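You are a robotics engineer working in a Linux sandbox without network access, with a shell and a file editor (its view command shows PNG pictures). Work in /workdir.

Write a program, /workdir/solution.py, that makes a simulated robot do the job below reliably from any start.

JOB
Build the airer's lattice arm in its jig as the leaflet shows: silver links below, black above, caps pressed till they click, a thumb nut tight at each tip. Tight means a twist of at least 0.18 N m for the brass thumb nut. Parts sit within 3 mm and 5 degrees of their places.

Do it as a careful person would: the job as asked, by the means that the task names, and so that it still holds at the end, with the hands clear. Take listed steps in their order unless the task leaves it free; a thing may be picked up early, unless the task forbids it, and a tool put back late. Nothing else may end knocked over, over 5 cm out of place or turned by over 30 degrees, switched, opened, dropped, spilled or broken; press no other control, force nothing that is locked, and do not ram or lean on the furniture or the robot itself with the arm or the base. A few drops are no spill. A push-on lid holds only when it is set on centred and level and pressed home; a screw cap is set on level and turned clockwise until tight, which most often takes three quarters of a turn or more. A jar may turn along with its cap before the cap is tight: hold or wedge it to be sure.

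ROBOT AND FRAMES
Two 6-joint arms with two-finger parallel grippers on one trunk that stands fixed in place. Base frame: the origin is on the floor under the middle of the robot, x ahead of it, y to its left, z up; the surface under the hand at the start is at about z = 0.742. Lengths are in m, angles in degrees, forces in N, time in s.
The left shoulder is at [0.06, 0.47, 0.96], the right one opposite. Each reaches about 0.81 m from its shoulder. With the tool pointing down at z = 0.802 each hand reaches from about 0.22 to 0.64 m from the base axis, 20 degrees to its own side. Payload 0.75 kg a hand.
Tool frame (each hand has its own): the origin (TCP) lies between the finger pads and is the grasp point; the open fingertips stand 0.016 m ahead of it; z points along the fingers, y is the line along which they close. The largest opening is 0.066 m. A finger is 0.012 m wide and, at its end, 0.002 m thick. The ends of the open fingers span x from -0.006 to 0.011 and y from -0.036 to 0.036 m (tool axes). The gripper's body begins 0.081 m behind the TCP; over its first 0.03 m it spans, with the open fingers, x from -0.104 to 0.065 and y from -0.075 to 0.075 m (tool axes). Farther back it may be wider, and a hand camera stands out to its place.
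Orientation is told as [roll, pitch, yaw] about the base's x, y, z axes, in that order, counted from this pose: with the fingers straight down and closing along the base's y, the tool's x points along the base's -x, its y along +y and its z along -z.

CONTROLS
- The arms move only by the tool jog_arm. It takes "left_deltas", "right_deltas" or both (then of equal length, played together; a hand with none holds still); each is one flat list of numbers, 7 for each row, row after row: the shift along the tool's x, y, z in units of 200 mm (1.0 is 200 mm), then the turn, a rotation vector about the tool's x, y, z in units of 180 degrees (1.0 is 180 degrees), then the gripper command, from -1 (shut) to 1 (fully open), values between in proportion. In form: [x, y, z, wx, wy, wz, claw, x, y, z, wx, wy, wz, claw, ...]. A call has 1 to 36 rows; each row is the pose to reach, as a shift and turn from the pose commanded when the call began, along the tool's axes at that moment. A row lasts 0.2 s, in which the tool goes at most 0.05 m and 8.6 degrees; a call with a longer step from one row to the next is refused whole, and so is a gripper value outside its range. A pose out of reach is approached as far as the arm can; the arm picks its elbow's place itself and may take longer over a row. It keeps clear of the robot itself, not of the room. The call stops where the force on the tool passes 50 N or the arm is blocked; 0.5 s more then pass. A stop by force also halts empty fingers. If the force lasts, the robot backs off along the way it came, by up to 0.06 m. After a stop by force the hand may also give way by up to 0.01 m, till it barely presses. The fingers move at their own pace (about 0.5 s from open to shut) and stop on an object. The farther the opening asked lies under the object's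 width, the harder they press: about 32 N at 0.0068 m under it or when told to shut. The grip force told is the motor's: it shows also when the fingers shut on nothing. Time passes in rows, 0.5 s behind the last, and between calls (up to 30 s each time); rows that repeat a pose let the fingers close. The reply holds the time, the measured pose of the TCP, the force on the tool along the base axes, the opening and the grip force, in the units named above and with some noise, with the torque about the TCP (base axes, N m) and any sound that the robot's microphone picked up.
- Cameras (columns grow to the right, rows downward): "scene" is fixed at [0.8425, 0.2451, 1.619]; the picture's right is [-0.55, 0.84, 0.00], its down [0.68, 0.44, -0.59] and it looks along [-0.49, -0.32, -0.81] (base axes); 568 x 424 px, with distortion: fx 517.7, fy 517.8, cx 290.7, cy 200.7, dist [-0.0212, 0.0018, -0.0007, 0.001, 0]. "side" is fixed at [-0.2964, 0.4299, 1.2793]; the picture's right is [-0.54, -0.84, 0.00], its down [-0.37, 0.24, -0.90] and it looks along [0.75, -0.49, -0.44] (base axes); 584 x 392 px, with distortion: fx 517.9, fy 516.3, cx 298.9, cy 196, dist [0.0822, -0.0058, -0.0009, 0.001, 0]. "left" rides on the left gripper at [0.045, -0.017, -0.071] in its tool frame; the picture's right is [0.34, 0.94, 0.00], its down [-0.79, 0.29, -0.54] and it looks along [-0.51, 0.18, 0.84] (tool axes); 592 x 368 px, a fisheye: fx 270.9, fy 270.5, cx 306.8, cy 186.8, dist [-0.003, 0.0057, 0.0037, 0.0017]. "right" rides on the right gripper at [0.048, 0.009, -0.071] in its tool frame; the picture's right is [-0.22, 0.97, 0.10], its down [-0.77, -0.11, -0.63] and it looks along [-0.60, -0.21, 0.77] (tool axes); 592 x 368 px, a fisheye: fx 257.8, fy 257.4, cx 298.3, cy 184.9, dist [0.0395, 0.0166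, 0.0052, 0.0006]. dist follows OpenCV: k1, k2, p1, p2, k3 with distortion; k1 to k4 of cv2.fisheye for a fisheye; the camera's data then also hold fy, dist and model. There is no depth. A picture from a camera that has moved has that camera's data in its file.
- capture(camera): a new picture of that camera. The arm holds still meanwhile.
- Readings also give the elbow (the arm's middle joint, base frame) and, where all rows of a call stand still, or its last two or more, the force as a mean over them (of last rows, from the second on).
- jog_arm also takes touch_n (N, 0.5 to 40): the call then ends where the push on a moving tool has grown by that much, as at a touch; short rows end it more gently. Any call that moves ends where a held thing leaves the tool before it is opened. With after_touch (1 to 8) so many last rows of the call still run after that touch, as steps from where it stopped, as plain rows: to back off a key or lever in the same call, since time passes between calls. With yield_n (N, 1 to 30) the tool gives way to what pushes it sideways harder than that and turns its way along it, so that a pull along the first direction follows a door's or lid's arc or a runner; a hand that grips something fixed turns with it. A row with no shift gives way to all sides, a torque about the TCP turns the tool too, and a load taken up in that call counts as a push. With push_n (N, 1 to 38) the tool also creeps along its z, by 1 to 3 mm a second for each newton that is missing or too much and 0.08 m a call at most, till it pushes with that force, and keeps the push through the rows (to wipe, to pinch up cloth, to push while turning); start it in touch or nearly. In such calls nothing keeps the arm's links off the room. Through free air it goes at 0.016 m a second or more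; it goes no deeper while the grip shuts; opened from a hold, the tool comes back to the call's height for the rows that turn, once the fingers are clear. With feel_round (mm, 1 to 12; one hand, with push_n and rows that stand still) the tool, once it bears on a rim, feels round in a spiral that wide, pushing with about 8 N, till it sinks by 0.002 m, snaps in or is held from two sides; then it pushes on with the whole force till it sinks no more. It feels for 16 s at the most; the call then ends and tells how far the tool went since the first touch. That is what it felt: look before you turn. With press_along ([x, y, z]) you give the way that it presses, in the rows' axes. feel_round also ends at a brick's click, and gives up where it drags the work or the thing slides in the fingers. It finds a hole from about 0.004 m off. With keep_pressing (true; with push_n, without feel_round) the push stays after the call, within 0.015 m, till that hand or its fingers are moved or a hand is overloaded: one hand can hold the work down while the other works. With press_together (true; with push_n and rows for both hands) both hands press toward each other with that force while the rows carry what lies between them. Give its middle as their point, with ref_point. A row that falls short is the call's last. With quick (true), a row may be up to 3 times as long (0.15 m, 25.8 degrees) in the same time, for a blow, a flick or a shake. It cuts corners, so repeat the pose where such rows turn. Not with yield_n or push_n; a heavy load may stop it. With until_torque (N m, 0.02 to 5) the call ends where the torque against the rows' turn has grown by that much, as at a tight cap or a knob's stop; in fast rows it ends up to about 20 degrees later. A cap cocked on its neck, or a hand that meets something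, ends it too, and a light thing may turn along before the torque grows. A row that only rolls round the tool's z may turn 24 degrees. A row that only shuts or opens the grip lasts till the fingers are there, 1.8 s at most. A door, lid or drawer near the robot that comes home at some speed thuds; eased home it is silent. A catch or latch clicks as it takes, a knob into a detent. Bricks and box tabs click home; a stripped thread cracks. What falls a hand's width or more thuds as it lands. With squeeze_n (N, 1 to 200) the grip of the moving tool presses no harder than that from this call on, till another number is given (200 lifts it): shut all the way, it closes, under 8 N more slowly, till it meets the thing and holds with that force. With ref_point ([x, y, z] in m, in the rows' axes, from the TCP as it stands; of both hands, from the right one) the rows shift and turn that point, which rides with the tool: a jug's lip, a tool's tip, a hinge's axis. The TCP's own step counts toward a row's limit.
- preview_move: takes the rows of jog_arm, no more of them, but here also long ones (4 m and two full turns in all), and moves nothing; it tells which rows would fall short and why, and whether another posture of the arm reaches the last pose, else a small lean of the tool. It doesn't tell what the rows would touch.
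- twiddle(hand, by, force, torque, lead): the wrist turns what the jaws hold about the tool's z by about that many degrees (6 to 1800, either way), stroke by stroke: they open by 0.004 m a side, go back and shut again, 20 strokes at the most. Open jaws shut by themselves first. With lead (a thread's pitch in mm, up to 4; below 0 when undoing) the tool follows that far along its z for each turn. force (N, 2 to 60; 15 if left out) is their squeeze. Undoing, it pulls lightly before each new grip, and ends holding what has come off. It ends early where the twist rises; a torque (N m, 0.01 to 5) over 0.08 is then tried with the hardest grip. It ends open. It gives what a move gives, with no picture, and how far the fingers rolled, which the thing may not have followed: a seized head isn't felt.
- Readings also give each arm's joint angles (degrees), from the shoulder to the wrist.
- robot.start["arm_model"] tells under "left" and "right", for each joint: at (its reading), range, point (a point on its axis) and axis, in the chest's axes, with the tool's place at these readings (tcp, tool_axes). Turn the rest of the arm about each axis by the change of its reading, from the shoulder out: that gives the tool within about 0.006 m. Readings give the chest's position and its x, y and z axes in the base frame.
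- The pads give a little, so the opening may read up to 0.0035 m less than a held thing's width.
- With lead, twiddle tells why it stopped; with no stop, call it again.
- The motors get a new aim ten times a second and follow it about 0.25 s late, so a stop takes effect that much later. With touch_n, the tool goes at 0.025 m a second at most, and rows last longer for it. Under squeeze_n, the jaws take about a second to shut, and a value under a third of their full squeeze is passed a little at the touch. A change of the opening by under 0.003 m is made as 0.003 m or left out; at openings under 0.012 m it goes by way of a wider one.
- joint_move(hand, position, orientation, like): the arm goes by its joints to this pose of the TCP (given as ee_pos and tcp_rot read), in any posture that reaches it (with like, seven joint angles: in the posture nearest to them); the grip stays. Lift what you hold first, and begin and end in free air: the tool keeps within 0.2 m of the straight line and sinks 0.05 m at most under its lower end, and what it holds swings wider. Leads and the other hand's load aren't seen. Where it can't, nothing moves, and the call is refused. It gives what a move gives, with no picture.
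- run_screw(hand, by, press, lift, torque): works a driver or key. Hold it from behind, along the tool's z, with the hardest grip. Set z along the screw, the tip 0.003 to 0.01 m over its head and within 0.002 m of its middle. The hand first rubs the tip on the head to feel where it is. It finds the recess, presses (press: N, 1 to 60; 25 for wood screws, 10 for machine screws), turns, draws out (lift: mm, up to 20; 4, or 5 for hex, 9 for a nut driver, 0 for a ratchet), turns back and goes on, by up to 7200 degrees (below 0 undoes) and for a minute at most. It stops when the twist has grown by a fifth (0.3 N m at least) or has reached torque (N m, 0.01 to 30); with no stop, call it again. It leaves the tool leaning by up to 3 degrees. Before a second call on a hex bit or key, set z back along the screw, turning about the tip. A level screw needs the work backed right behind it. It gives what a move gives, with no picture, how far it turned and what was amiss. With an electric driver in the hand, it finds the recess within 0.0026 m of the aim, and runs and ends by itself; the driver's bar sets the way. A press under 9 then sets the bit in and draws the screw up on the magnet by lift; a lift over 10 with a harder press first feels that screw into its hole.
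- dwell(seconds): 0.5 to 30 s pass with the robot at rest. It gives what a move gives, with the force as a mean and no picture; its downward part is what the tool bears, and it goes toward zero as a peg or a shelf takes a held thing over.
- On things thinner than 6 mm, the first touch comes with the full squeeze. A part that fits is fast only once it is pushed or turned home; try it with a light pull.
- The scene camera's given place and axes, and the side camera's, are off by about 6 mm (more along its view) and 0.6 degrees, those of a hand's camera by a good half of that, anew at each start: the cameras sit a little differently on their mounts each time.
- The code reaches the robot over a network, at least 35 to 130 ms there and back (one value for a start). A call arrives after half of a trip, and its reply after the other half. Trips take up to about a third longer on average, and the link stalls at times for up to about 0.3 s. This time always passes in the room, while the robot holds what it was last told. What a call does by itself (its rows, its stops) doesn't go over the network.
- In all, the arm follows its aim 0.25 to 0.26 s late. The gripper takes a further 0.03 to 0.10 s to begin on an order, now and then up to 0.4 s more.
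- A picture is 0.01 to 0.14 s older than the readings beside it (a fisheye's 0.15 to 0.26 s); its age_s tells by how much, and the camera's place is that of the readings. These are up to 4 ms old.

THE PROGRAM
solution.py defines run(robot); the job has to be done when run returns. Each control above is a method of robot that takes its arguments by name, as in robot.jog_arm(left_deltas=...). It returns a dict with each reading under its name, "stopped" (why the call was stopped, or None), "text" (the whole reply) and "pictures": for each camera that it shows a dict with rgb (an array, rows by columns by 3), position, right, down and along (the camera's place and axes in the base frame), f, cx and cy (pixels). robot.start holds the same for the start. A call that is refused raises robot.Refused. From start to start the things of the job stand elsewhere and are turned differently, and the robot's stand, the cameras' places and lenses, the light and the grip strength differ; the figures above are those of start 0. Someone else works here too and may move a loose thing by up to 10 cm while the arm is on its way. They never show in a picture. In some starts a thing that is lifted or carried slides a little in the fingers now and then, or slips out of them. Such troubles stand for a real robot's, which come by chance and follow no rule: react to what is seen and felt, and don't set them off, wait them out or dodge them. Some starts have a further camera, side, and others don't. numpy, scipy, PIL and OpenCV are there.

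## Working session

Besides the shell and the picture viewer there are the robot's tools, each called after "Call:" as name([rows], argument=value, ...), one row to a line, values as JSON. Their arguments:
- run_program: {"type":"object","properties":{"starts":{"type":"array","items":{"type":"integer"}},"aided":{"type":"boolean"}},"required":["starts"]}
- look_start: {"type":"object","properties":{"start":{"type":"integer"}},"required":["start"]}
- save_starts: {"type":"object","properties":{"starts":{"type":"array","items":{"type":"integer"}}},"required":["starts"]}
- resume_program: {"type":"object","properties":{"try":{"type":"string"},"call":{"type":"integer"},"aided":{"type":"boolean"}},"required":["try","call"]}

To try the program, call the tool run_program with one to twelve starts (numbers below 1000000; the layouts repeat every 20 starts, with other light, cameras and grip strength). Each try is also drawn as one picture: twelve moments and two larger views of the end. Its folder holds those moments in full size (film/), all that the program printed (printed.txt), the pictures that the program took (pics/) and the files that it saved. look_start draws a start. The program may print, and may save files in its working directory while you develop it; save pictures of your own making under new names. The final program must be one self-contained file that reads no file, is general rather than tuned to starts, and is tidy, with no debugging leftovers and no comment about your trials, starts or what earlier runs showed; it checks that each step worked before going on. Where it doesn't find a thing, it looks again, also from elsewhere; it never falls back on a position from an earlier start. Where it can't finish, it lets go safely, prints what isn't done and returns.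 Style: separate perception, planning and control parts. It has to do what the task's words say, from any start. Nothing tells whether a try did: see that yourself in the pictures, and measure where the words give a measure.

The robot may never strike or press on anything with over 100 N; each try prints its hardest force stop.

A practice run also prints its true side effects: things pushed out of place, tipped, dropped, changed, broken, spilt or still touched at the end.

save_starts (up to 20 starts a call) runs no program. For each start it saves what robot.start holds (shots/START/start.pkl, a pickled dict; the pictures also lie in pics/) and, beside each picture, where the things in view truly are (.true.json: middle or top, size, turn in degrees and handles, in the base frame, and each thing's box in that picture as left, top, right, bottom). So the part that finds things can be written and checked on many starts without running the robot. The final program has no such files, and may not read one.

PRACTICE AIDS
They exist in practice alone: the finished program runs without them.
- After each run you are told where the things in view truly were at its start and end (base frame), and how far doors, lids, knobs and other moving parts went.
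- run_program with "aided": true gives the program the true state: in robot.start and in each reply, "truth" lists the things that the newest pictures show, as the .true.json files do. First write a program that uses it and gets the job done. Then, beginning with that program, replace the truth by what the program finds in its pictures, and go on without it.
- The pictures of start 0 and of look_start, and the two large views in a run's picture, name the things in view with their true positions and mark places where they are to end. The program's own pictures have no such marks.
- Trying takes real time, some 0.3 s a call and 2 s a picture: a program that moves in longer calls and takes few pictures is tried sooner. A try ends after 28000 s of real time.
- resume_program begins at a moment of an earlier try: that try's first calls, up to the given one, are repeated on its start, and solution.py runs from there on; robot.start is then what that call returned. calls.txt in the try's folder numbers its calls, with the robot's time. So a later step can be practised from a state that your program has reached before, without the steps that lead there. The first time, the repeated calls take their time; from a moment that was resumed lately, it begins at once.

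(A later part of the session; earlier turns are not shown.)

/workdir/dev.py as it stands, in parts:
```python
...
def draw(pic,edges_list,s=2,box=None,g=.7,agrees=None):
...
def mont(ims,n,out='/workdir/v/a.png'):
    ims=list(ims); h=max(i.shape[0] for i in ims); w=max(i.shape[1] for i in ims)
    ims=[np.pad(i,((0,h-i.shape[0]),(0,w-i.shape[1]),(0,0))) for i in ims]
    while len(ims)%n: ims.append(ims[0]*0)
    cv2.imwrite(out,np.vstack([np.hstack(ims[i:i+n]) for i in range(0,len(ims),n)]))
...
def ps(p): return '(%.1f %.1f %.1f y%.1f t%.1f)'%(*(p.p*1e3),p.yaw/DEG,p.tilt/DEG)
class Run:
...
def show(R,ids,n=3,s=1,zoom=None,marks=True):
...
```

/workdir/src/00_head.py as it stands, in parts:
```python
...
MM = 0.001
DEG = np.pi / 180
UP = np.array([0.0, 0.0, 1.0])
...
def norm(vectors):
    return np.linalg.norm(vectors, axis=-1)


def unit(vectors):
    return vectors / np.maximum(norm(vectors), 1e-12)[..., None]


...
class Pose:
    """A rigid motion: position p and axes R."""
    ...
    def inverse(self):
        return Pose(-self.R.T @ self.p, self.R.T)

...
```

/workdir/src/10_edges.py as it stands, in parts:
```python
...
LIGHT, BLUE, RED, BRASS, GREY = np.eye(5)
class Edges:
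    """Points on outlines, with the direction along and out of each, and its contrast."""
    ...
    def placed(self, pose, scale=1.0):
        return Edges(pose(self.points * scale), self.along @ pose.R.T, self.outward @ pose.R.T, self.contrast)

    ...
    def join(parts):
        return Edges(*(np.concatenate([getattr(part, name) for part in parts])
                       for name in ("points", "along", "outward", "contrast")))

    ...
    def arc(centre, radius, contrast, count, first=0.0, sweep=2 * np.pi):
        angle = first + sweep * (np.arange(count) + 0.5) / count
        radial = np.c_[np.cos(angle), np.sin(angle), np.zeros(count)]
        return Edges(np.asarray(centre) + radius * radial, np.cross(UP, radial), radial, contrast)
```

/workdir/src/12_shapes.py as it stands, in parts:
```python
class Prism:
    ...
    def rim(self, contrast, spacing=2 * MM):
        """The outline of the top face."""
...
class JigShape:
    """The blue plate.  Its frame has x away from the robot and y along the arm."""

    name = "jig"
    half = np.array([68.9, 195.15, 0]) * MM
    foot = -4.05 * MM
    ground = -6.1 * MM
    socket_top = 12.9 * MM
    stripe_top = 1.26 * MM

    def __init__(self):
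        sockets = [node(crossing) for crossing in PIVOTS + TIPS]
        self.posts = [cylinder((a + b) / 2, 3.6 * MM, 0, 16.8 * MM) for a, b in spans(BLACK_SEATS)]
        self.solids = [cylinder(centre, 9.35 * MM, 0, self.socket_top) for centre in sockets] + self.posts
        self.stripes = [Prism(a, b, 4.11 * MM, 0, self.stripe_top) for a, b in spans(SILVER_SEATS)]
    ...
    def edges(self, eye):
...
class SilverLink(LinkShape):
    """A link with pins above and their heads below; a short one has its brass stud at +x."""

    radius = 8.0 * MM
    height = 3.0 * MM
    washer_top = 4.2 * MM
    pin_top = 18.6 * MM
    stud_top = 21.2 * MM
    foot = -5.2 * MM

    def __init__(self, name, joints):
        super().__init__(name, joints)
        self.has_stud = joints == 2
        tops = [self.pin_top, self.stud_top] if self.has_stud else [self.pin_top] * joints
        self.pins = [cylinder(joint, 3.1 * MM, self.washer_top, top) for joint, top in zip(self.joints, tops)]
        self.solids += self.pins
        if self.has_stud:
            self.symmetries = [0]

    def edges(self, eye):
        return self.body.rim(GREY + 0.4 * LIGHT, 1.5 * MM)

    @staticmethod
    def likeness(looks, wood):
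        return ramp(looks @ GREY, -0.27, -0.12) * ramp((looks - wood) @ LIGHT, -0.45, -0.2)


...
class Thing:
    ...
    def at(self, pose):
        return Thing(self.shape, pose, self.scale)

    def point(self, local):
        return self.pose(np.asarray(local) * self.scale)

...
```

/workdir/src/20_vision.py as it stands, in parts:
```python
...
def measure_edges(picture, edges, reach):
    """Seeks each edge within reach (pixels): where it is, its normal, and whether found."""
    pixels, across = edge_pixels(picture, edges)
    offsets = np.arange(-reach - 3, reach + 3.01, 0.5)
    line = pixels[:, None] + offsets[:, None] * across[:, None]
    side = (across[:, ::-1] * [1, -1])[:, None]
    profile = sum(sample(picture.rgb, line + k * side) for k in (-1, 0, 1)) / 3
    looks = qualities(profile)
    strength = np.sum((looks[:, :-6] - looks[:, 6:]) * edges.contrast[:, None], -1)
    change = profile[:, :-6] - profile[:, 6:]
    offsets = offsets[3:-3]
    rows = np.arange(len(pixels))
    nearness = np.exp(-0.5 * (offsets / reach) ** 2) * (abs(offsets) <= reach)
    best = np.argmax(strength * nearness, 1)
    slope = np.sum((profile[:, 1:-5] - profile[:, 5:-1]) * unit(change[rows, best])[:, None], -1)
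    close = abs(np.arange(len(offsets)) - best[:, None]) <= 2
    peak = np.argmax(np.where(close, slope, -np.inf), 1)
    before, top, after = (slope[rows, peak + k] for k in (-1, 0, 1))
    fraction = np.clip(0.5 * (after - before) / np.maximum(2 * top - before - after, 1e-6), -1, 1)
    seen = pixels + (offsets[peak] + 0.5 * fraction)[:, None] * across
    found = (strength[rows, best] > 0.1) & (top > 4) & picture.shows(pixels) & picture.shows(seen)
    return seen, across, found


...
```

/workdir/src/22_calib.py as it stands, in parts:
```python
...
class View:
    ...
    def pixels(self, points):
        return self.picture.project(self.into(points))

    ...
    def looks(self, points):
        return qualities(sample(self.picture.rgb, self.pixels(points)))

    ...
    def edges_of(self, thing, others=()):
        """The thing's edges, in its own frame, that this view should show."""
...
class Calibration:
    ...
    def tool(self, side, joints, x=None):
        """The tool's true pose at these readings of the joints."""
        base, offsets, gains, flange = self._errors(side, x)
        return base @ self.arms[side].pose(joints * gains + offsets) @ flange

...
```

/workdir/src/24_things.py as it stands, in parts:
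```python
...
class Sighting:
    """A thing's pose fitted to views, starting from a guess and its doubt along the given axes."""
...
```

```bash
cd /workdir && grep -v -E 'settle|found|look' runs/010_start0/dev.txt | sed 's/  */ /g; s/sd .*//' | head -120
```

```text
[29] stud [np.float64(0.8710478146870931), np.float64(0.039276123046875)]
[29] stud [np.float64(0.14015372594197592), np.float64(0.17341391245524088)]
[29] === PLAN long silver link ((-1, 0), (0, -1), (1, -2)) left 3.3 lean 25.0 [-32.43 0. 13.4 ] True (0.0 -56.9 12.8 y-50.0 t0.0)
[32] confirm long silver link 410 0.98 0.98 [-0.07 0.03 -0.32] [-0.04 -0.02 0.06]
[38] before (-23.3 0.3 25.8 y179.9 t154.8)
[39] shut 14.5 15.847985720908607 [0.31 0.52 0.03]
[41] track 69 0.88 [ 0.98 -0.09 -0.37] [-0.52 1.56 -0.94] 
[42] held (-22.3 0.2 25.4 y178.7 t153.3) 14.5
[44] track 66 0.89 [-1.04 -0.11 0.36] [ 0.59 -1.92 0.82] 
[46] track 58 0.73 [ 1.57 0.08 -0.42] [-0.57 0.21 0.14] 
[51] sink [-0.16 0.15 -6.74] [-0.68 0.67 0.11] [-3.8 4.1 1.7]
[52] sink [-0.17 0.05 -6.45] [-0.7 0.66 0.1 ] [-3.3 5.1 1.4]
[53] sink [ 0.34 -0.22 -3.54] [-0.83 0.55 0.11] [-3. 5.6 5.4]
[54] sink [ 0.11 0.01 -3.68] [-0.78 0.64 0.13] [-2.2 2.7 8.1]
[55] sink [ 0.13 0.08 -3.69] [-0.77 0.64 0.13] [-3. 4.3 9.1]
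[56] sink [ 0.02 0.12 -3.78] [-0.73 0.67 0.13] [-9.2 14. 9.1]
[56] left 3.775901693978175
[57] track 63 0.81 [-0.05 -0.05 -0.07] [-0.18 -0.07 0.17] 
[62] confirm long silver link 150 0.98 0.98 [-0.21 -0.09 -3.26] [-0.17 0.25 0.27]
[62] RESULT [-0.18 0.09 0.86] [ 0.64 -0.62 0.1 ]
[62] SNAP
[62] === PLAN long silver link ((-1, 2), (0, 1), (1, 0)) left 1.0 lean 5.0 [-36.15 0. 13.01] True (0.0 56.9 12.8 y-50.0 t0.0)
[64] confirm long silver link 162 0.99 0.99 [ 0.04 -0.3 -0.65] [ 0.08 -0. 0.03]
[69] before (-34.7 -0.1 15.8 y-179.9 t175.1)
[70] shut 14.5 15.847985720908607 [-0.01 -0.01 0.71]
[72] track 89 1.0 [-0.35 0.18 -0.21] [-0.04 -0.18 -0.1 ] 
[73] held (-35.0 0.1 15.6 y180.0 t175.3) 14.5
[75] track 77 0.87 [ 1.47 -0.15 -0.52] [-0.53 5.4 -1.74] 
[77] track 80 0.9 [-0.1 -0.13 -0.26] [-0.16 -0.31 0.21] 
[98] sink [-0.96 0.57 -8.37] [ 0.35 -0.9 0.1 ] [-3.4 3.1 7.6]
[99] sink [-0.94 0.65 -8.28] [ 0.36 -0.9 0.14] [-3.6 3.2 9.4]
[100] sink [-1.06 0.83 -8.36] [ 0.41 -0.9 0.13] [-6.5 6.4 11.6]
[100] left 8.363955322522186
[101] track 73 0.89 [-1. -0.81 0.49] [ 0.38 -1.05 1.87] 
[106] confirm long silver link 164 0.99 0.99 [ 1.11 -0.3 -2.34] [0.73 0.51 0.33]
[106] RESULT [ 2.05 -2.13 5.86] [-0.54 0.8 -1.64]
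[106] SNAP
[106] === PLAN short silver link ((-1, -2), (0, -3)) left 0.9 lean 0.0 [-9.91 0. 12.6 ] False (-137.6 40.0 -0.9 y105.0 t0.0)
[108] confirm short silver link 97 1.0 1.0 [-0.67 -0.49 -1.38] [ 0.02 0. -0.03]
[116] before (9.9 0.4 12.5 y0.2 t179.4)
[117] shut 14.5 15.847985720908607 [0.63 0.22 0.15]
[119] track 56 0.95 [ 0.09 -0.43 0.23] [ 0.05 0.25 -0.45] 
[120] held (10.0 -0.0 12.7 y-0.2 t179.3) 14.5
[122] track 57 0.95 [-0.03 -0.1 -0.28] [-0.34 1.22 -0.45] 
[124] track 60 1.0 [-0.06 -0.1 -0.31] [-0.35 0.18 0.03] 
[127] sink [ 0.29 -0.2 -0.91] [-0.59 0.12 -0.04] [-1.1 3.4 3.6]
[128] sink [ 0.17 0.38 -0.18] [-0.41 0.18 -0.04] [-2.1 3.5 8.7]
[129] sink [ 0.02 0.53 -0.28] [-0.39 0.2 -0.04] [-0.8 2.3 8.4]
[130] sink [ 0.1 0.54 -0.28] [-0.39 0.19 -0.04] [-4.2 7.7 9.4]
[131] sink [ 0.11 0.53 -0.19] [-0.39 0.19 -0.04] [-3.1 7.3 10.1]
[131] left 0.18822514879205526
[132] track 60 1.0 [ 0.02 -0.05 -0.38] [-0.38 0.77 0.28] 
[137] confirm short silver link 97 0.99 0.99 [-0.19 1.57 -0.88] [-0.07 0.01 -0.09]
[137] RESULT [-0.46 0.49 0.19] [ 1.09 -0.38 -0.39]
[137] === PLAN short silver link ((-1, -2), (0, -3)) right 0.6 lean 0.0 [ 1.99 0. 12.6 ] True (-23.9 -142.2 12.8 y-50.0 t0.0)
[140] confirm short silver link 186 0.95 0.92 [ 0.03 -0. -0.32] [-0.09 -0.03 -0.05]
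[149] before (1.9 -0.4 12.4 y180.0 t179.8)
[150] shut 14.5 15.847985720908607 [ 0.88 -0.03 0.2 ]
[152] track 61 0.98 [-0.62 0.44 0.26] [0.15 0.96 0.08] 
[153] held (1.3 0.0 12.6 y-179.9 t178.9) 14.5
[155] track 61 1.0 [-0.04 -0.11 0.39] [-0.11 -0.27 0.06] 
[157] track 60 0.97 [-0.01 0.02 0.05] [-0.06 -0.07 -0.09] 
[165] sink [ 0.28 0.15 -4.55] [ 0.27 -0.11 0.06] [-3.1 -2. 3.3]
[166] sink [ 0.12 0.59 -1.47] [ 0.37 -0.13 0.01] [-1.8 -2.9 2.1]
[167] sink [-0.08 0.27 -0.49] [ 0.3 -0.05 0.01] [-4.5 -3.1 5.7]
[168] sink [-0.16 0.28 -0.5 ] [ 0.3 -0.04 0.01] [-4.8 -3.7 6. ]
[169] sink [-0.68 -0.14 -0.33] [0.2 0.1 0.01] [-4.2 -2.6 9. ]
[170] sink [-0.69 -0.06 -0.41] [0.2 0.1 0.01] [-6.1 -5.4 12.2]
[170] left 0.41135059773334154
[171] track 60 0.98 [ 0.01 -0.04 -0.08] [0.08 0.06 0.07] 
[176] confirm short silver link 97 1.0 1.0 [ 0.06 -0.04 0.22] [0.09 0.28 0.02]
[176] RESULT [0.23 0.16 0.89] [-0.1 0.32 -0.05]
[176] SNAP
[176] === PLAN short silver link ((1, 2), (0, 3)) left 2.8 lean 0.0 [-1.99 0. 12.6 ] True (23.9 142.5 12.8 y130.0 t0.0)
[179] confirm short silver link 97 0.99 0.99 [-0.84 -0.79 -0.64] [-0.02 0.03 0.15]
[188] before (1.9 0.1 13.0 y-0.1 t179.8)
[189] shut 14.5 15.847985720908607 [-0.17 0.12 -0.81]
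[191] track 58 0.98 [ 0.15 -0.25 -0.46] [-0.52 1.42 -0.43] 
[192] held (2.1 -0.1 12.5 y-0.5 t178.6) 14.5
[194] track 48 0.81 [-0.05 0.06 0.14] [ 0.2 -1.13 0.37] 
[196] track 57 0.98 [ 0.01 -0. -0.01] [-0.05 0.11 -0.06] 
[202] sink [ 0.25 0.13 -5.45] [0.48 0.43 0.02] [-0.1 1.5 1.7]
[203] sink [ 0.54 -0.55 -2.76] [ 0.36 0.26 -0.01] [-2.2 1.8 0.9]
[204] sink [ 0.72 -0.17 -1.63] [0.39 0.28 0.01] [-5.3 4.4 3.5]
[205] sink [ 0.45 -0.37 -1.04] [ 0.38 0.26 -0.06] [-4.3 5.1 5.1]
[206] sink [ 0.37 -0.38 -1.05] [ 0.39 0.27 -0.06] [-5.1 5.1 5.3]
[207] sink [-0.37 0.23 -0.82] [ 0.58 0.46 -0.07] [-1.3 1.1 7.2]
[208] sink [-0.4 0.25 -0.69] [ 0.6 0.48 -0.07] [-3.2 2.8 8.3]
[208] left 0.6897507101370094
[209] track 59 1.0 [-0.06 0.02 -0.01] [-0.01 1.09 0.06] 
[214] confirm short silver link 98 1.0 1.0 [-0.02 -0.03 0.12] [-0.09 -0.13 -0.07]
[214] RESULT [ 0.33 -0.56 1.11] [ 0.13 0.07 -0.06]
[214] SNAP
[214] === PLAN long black link ((-1, 0), (0, 1), (1, 2)) right 1.7 lean 15.0 [-30.18 0. 13.45] True (0.0 57.0 17.0 y50.0 t0.0)
[217] confirm long black link 117 0.7 0.7 [-0.78 5.93 0.18] [ 0.02 -0.01 0.06]
[241] before (-25.7 0.9 21.3 y179.8 t165.6)
[242] shut 14.5 15.64988589939725 [-1.82 0.04 -1.03]
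[244] track 74 0.65 [ 0.71 -0.87 0.66] [ 0.16 0.54 -0.37] 
[245] held (-24.9 0.1 21.9 y179.5 t165.1) 14.5
[247] track 85 0.75 [ 0.24 -0.17 0.61] [0.23 0.06 0.15] 
[249] track 85 0.75 [ 0.05 -0.04 0.07] [ 0.08 -0.01 0.01] 
[270] sink [ -0.73 -0.96 -17.28] [ 1.56 -0.33 0. ] [-1.1 -1.2 3.6]
[271] sink [ -1.08 -1.34 -17.15] [ 1.45 -0.24 0. ] [-5.6 -7. 5.2]
[272] sink [ -0.63 -0.98 -15.15] [ 1.72 -0.52 0. ] [ -7.4 -11.5 5.1]
[273] sink [ -0.63 -0.98 -15.15] [ 1.72 -0.52 0. ] [-6. -8. 4.7]
[274] sink [ -0.63 -0.98 -15.15] [ 1.72 -0.52 0. ] [-4.2 -7.5 6.3]
[275] sink [ -0.63 -0.98 -15.15] [ 1.72 -0.52 0. ] [-5.5 -6.7 6.4]
[275] left 15.154784372820249
[276] track 91 0.76 [-2.18 -0.4 -1.71] [-0.38 -4.72 0.66] 
[281] confirm long black link 22 0.15 0.14 [-2.93 -0.96 -2.08] [ 0.03 -0.04 -2.54]
[281] RESULT [-0.82 1.01 15.24] [ 2.17 -2.22 -3.09]
[281] SNAP
[281] === PLAN long black link ((-1, -2), (0, -1), (1, 0)) right 1.0 lean 0.0 [-35.15 0. 12.6 ] True (0.0 -57.0 17.0 y50.0 t0.0)
[283] confirm long black link 138 0.72 0.72 [-0.32 1.6 1.71] [ 0.12 -0.01 0.01]
[292] before (-35.0 0.6 12.1 y179.9 t179.5)
[293] shut 14.5 15.64988589939725 [-0.39 -0.3 0.44]
[295] track 104 0.79 [ 0.38 -0.32 1.98] [ 0.73 0.64 -0.19] 
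[296] held (-34.6 0.2 14.1 y179.7 t179.4) 14.5
[298] track 117 0.87 [-0.06 -0.16 0.99] [ 0.61 -0.68 0.01] 
[300] track 117 0.87 [ 0.02 -0.08 0.3 ] [0.15 0.04 0.03] 
```

```bash
cd /workdir && python -c "
from dev import *
R=Run('010_start0'); show(R,[41,46,57,75,217,244,249,276,295],3,1)"
```

```text
(no output)
```

View /workdir/v/a.png

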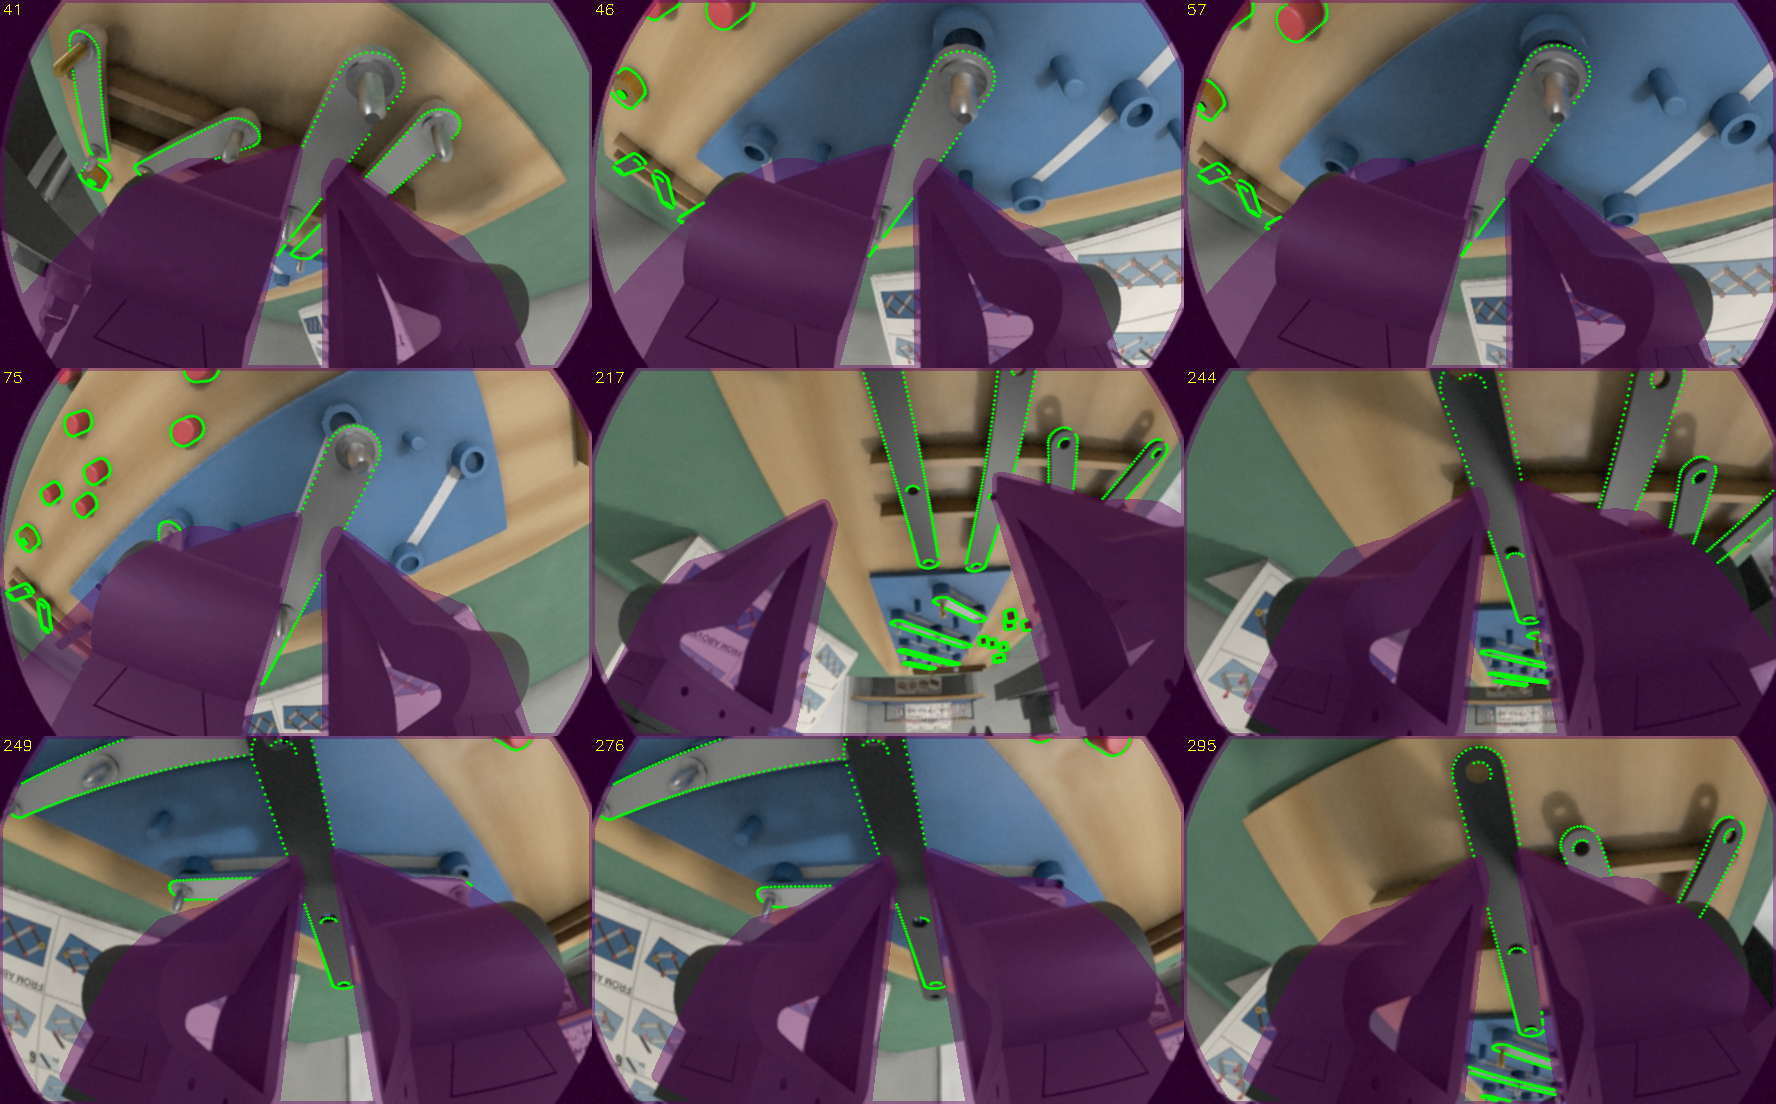

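```bash
cd /workdir && cat >> dev.py <<'E'
def zoom(v,pt,w=120,h=110,s=3.5,E=(),g=.7):
    c=v.pixels(np.array([pt]))[0]; return draw(v.picture,E,s,(c[0]-w/2,c[1]-h/2,c[0]+w/2,c[1]+h/2),g)
E
python -c "
from dev import *
R=Run('010_start0'); ims=[]
for i in (41,46,57,72,75,101,119,132,152,157,171,209):
    v=R[i]; t=v.held.at(v.tool@v.held.pose); J=t.point(t.shape.joints+.006*UP); ims.append(zoom(v,J[np.argmax(v.tool.inverse()(J)[:,0])]))
mont(ims,4)"; sed -n '/^\[77\]/,/^\[98\]/p;/^\[217\]/,/^\[241\]/p' runs/010_start0/dev.txt | sed 's/  */ /g' | awk 'NR<12|| (NR>26&&NR<40)'
```

```text
[77] look left True 175 1.0 [ 0.05 0.11 -0.2 ] [ 0. 0.03 -0.02]
[77] track 80 0.9 [-0.1 -0.13 -0.26] [-0.16 -0.31 0.21] sd [0.15 0.13 0.37] [0.94 0.4 0.25]
[77] settle [-0.75 -1.34 -5.25] [ 0.06 0.08 -0.06]
[78] settle [-1.61 -0.04 -3.49] [ 0.41 0.31 -0.03]
[79] settle [-1.44 1.54 -3.26] [0.94 0.23 0.62]
[80] settle [-1.77 1.11 -2.94] [0.9 0.19 0.15]
[81] settle [-0.82 0.31 -1.76] [ 0.76 -0.19 0.13]
[82] settle [-0.69 0.31 -1.72] [ 0.72 -0.26 0.13]
[83] settle [-1.04 0.7 -1.72] [ 0.79 -0.2 0.13]
[84] settle [-1.03 0.78 -1.73] [ 0.79 -0.2 0.13]
[85] settle [-1.11 0.78 -1.74] [ 0.8 -0.19 0.13]
[220] settle [ 1.38 -0.22 0.04] [ 0.16 -0.41 -0.12]
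[221] settle [-0.44 -0.07 -1.91] [ 0.16 0.16 -0.22]
[222] settle [ 0.51 0.12 -2.33] [ 0.14 0.26 -0.2 ]
[223] settle [ 1.1 0.11 -1.13] [ 0.07 0.12 -0.2 ]
[224] settle [ 1. 0.12 -1.09] [ 0.08 0.16 -0.19]
[225] settle [ 0.99 0.1 -1.01] [ 0.03 0.17 -0.2 ]
[226] settle [ 0.99 0.1 -1.01] [ 0.03 0.17 -0.2 ]
[227] settle [-0.92 0.13 -0.93] [ 0.06 0.59 -0.05]
[228] settle [-0.9 0.04 -0.81] [0.02 0.61 0.15]
[229] settle [-0.82 -0.03 -0.77] [0.54 0.63 0.2 ]
[230] settle [-0.82 0.06 -0.77] [0.54 0.63 0.2 ]
[231] settle [-0.82 0.06 -0.77] [0.54 0.63 0.2 ]
[232] settle [-0.82 0.06 -0.77] [0.54 0.63 0.2 ]
```

View /workdir/v/a.png

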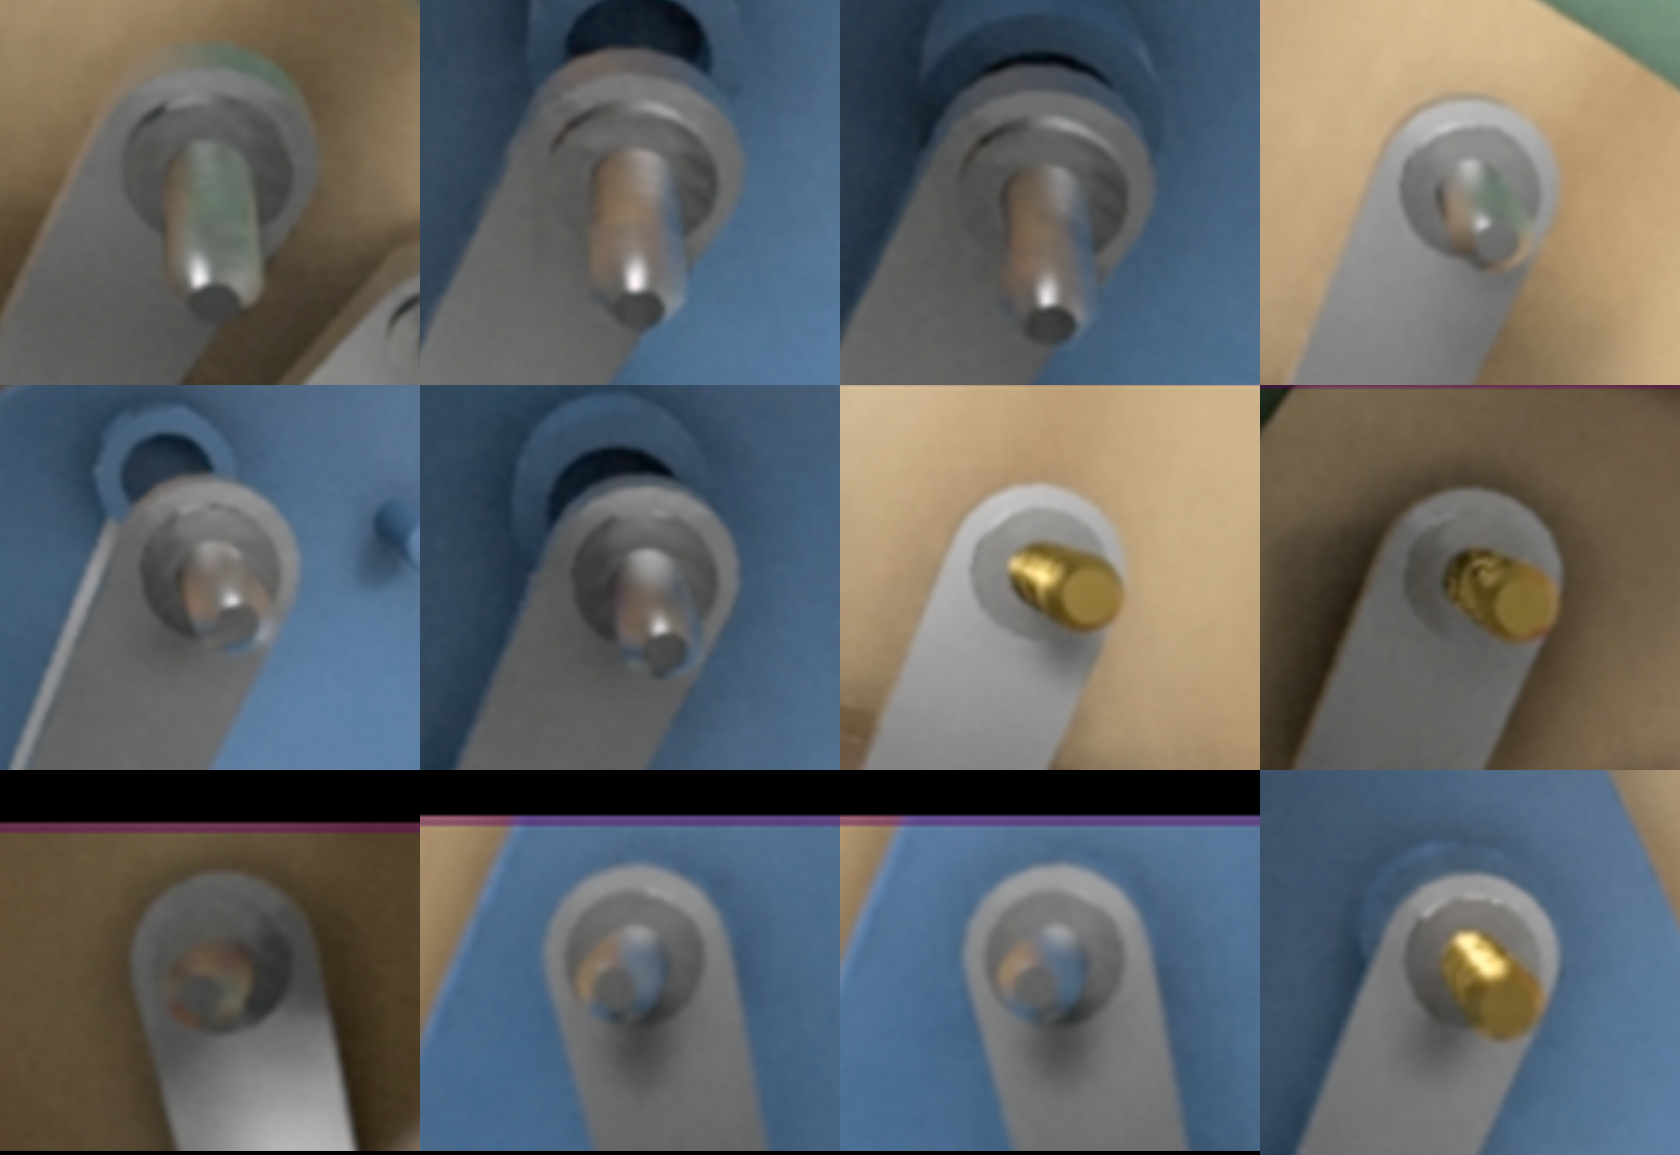

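```bash
cd /workdir && cat > t14.py <<'E'
from dev import *
R=Run(sys.argv[1])
for i in R.K:
    k=R.K[i]
    if not k['held']: continue
    r=R.L[i][2]; side=R.L[i][1]['camera']; j=max(j for j in range(i) if 'left_ee_pos' in R.L[j][2]); p=np.array(R.L[j][2][side+'_ee_pos'])
    T=[t for t in r.get('truth',[]) if k['held'][0].split()[-1] in t['name'] and norm(t['centre']-p)<.055]
    P=Pose(*k['tool'])@Pose(*k['held'][1:3])
    if T: t=min(T,key=lambda t:norm(t['centre']-p)+(t['name']!=k['held'][0])); print(i,t['name'],t['tilt'],'h%.0f'%(1e3*np.diff(t['foot_top_z'])[0]),t['yaw'],ps(P),'dz %.1f'%(1e3*(t['centre'][2]-P.p[2])))
E
python t14.py 010_start0
```

```text
41 long silver link 0 h24 101.0 (-19.2 305.7 19.6 y-81.8 t0.2) dz 766.4
44 long silver link 2 h30 131.0 (0.8 -57.3 60.0 y-50.0 t0.7) dz 766.0
46 long silver link 0 h24 132.0 (-0.3 -58.7 27.6 y-50.3 t0.0) dz 766.4
57 long silver link 1 h24 132.0 (0.1 -56.7 16.8 y-50.1 t1.0) dz 766.2
72 long silver link 0 h24 99.0 (11.9 298.5 19.6 y-83.1 t0.2) dz 766.4
75 long silver link 0 h25 132.0 (-0.6 55.5 59.0 y-50.1 t0.3) dz 766.0
77 long silver link 5 h38 131.0 (0.8 58.4 24.9 y-49.8 t0.3) dz 766.1
101 long silver link 1 h23 130.0 (0.9 56.4 21.3 y-50.1 t1.0) dz 762.7
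119 short silver link 0 h26 -93.0 (-129.3 306.1 19.6 y85.0 t0.5) dz 767.4
122 short silver link 0 h26 -73.0 (-137.5 39.2 57.7 y104.8 t0.3) dz 767.3
124 short silver link 1 h28 -73.0 (-137.0 38.7 7.0 y105.1 t0.0) dz 767.0
132 short silver link 0 h26 -73.0 (-137.8 38.9 -0.2 y105.0 t0.4) dz 766.2
152 short silver link 0 h27 -73.0 (-135.5 41.2 10.2 y104.7 t1.1) dz 766.8
155 short silver link 1 h26 132.0 (-24.3 -141.6 57.9 y-49.7 t0.3) dz 767.1
157 short silver link 1 h27 132.0 (-24.4 -140.8 25.6 y-50.3 t0.1) dz 767.4
171 short silver link 0 h26 132.0 (-23.6 -142.0 13.4 y-50.0 t0.2) dz 767.6
191 short silver link 0 h26 57.0 (-76.6 298.4 18.3 y-125.1 t0.2) dz 766.7
194 short silver link 2 h28 -48.0 (23.2 141.7 59.3 y130.1 t0.2) dz 766.7
196 short silver link 1 h27 -48.0 (24.7 143.2 26.1 y129.9 t0.2) dz 766.9
209 short silver link 0 h26 -48.0 (24.2 142.0 13.8 y130.1 t0.8) dz 767.2
244 long black link 1 h6 100.0 (19.6 -296.1 16.6 y97.5 t1.2) dz 761.4
247 long black link 1 h6 52.0 (-0.1 57.8 54.5 y50.2 t0.3) dz 762.5
249 long black link 2 h7 52.0 (1.0 57.0 38.2 y49.9 t0.4) dz 762.8
276 long black link 4 h16 52.0 (0.6 57.8 32.1 y50.0 t1.8) dz 765.9
295 long black link 0 h5 92.0 (-28.1 -295.1 22.5 y89.8 t0.4) dz 759.5
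298 long black link 1 h5 52.0 (-1.4 -55.2 55.3 y49.8 t0.5) dz 761.7
300 long black link 1 h5 52.0 (-0.9 -56.7 37.1 y50.1 t0.2) dz 761.9
310 long black link 7 h23 52.0 (0.8 -56.8 21.9 y50.1 t0.4) dz 768.1
327 short black link 1 h5 -70.0 (-73.1 -298.6 18.7 y-72.1 t0.5) dz 763.3
330 short black link 1 h4 52.0 (-22.6 143.7 59.2 y49.8 t0.6) dz 762.8
332 short black link 0 h5 52.0 (-21.9 143.9 44.0 y50.1 t0.4) dz 763.0
352 short black link 1 h6 52.0 (-22.0 144.0 34.9 y49.9 t1.0) dz 762.1
368 short black link 0 h4 -104.0 (-121.8 -298.1 18.5 y74.2 t0.3) dz 762.5
371 short black link 1 h4 -128.0 (24.2 -141.8 57.8 y49.8 t0.1) dz 762.2
373 short black link 1 h4 -128.0 (24.7 -141.2 41.5 y50.2 t0.3) dz 762.5
398 short black link 0 h4 -128.0 (24.9 -142.1 17.3 y49.9 t0.5) dz 762.7
```

```bash
cd /workdir
python - <<'E'
p='src/20_vision.py'; s=open(p).read()
s=s.replace('''    strength = np.sum((looks[:, :-6] - looks[:, 6:]) * edges.contrast[:, None], -1)
''','''    strength = np.sum(np.maximum((looks[:, :-6] - looks[:, 6:]) * edges.contrast[:, None], -0.05), -1)
''')
open(p,'w').write(s)
p='src/12_shapes.py'; s=open(p).read()
s=s.replace("ground = -6.1 * MM","ground = -7.0 * MM\n    seat = 13.7 * MM").replace("washer_top = 4.2","washer_top = 4.0")
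s=s.replace('''        return self.body.rim(GREY + 0.4 * LIGHT, 1.5 * MM)
''','''        washers = Edges.join([Edges.arc(joint + self.washer_top * UP, 6 * MM, -LIGHT, 24) for joint in self.joints])
        far_rims = washers[np.sum(washers.outward * unit(eye - washers.points), -1) < 0.1]
        return Edges.join([self.body.rim(GREY + 0.6 * LIGHT, 1.5 * MM), far_rims])
''')
open(p,'w').write(s)
E
cat > t15.py <<'E'
from dev import *
R=Run('010_start0'); ims=[]
for i in (46,75,157,244,298,327,371,398):
    v=R[i]; t=v.held.at(v.tool@v.held.pose); S=Sighting(t,[v],(),np.r_[1*MM,.5*MM,.5*MM,np.array([1,2,2])*DEG],axes=v.tool.R,reaches=((3,2),))
    t2=S.thing; e=v.edges_of(t).placed(v.into@t2.pose,t.scale); c=v.pixels(v.tool([[.01,0,.012]]))[0]
    ims.append(draw(v.picture,[e],2.6,(c[0]-75,0,c[0]+85,300),agrees=S.fit.agrees)); print(i,S.share)
mont(ims,4)
E
python t15.py
```

```text
46 0.8522727272727273
75 0.7904761904761904
157 0.8804347826086957
244 0.6842105263157895
298 0.8712121212121212
327 0.7702702702702703
371 0.9761904761904762
398 0.8214285714285714
```

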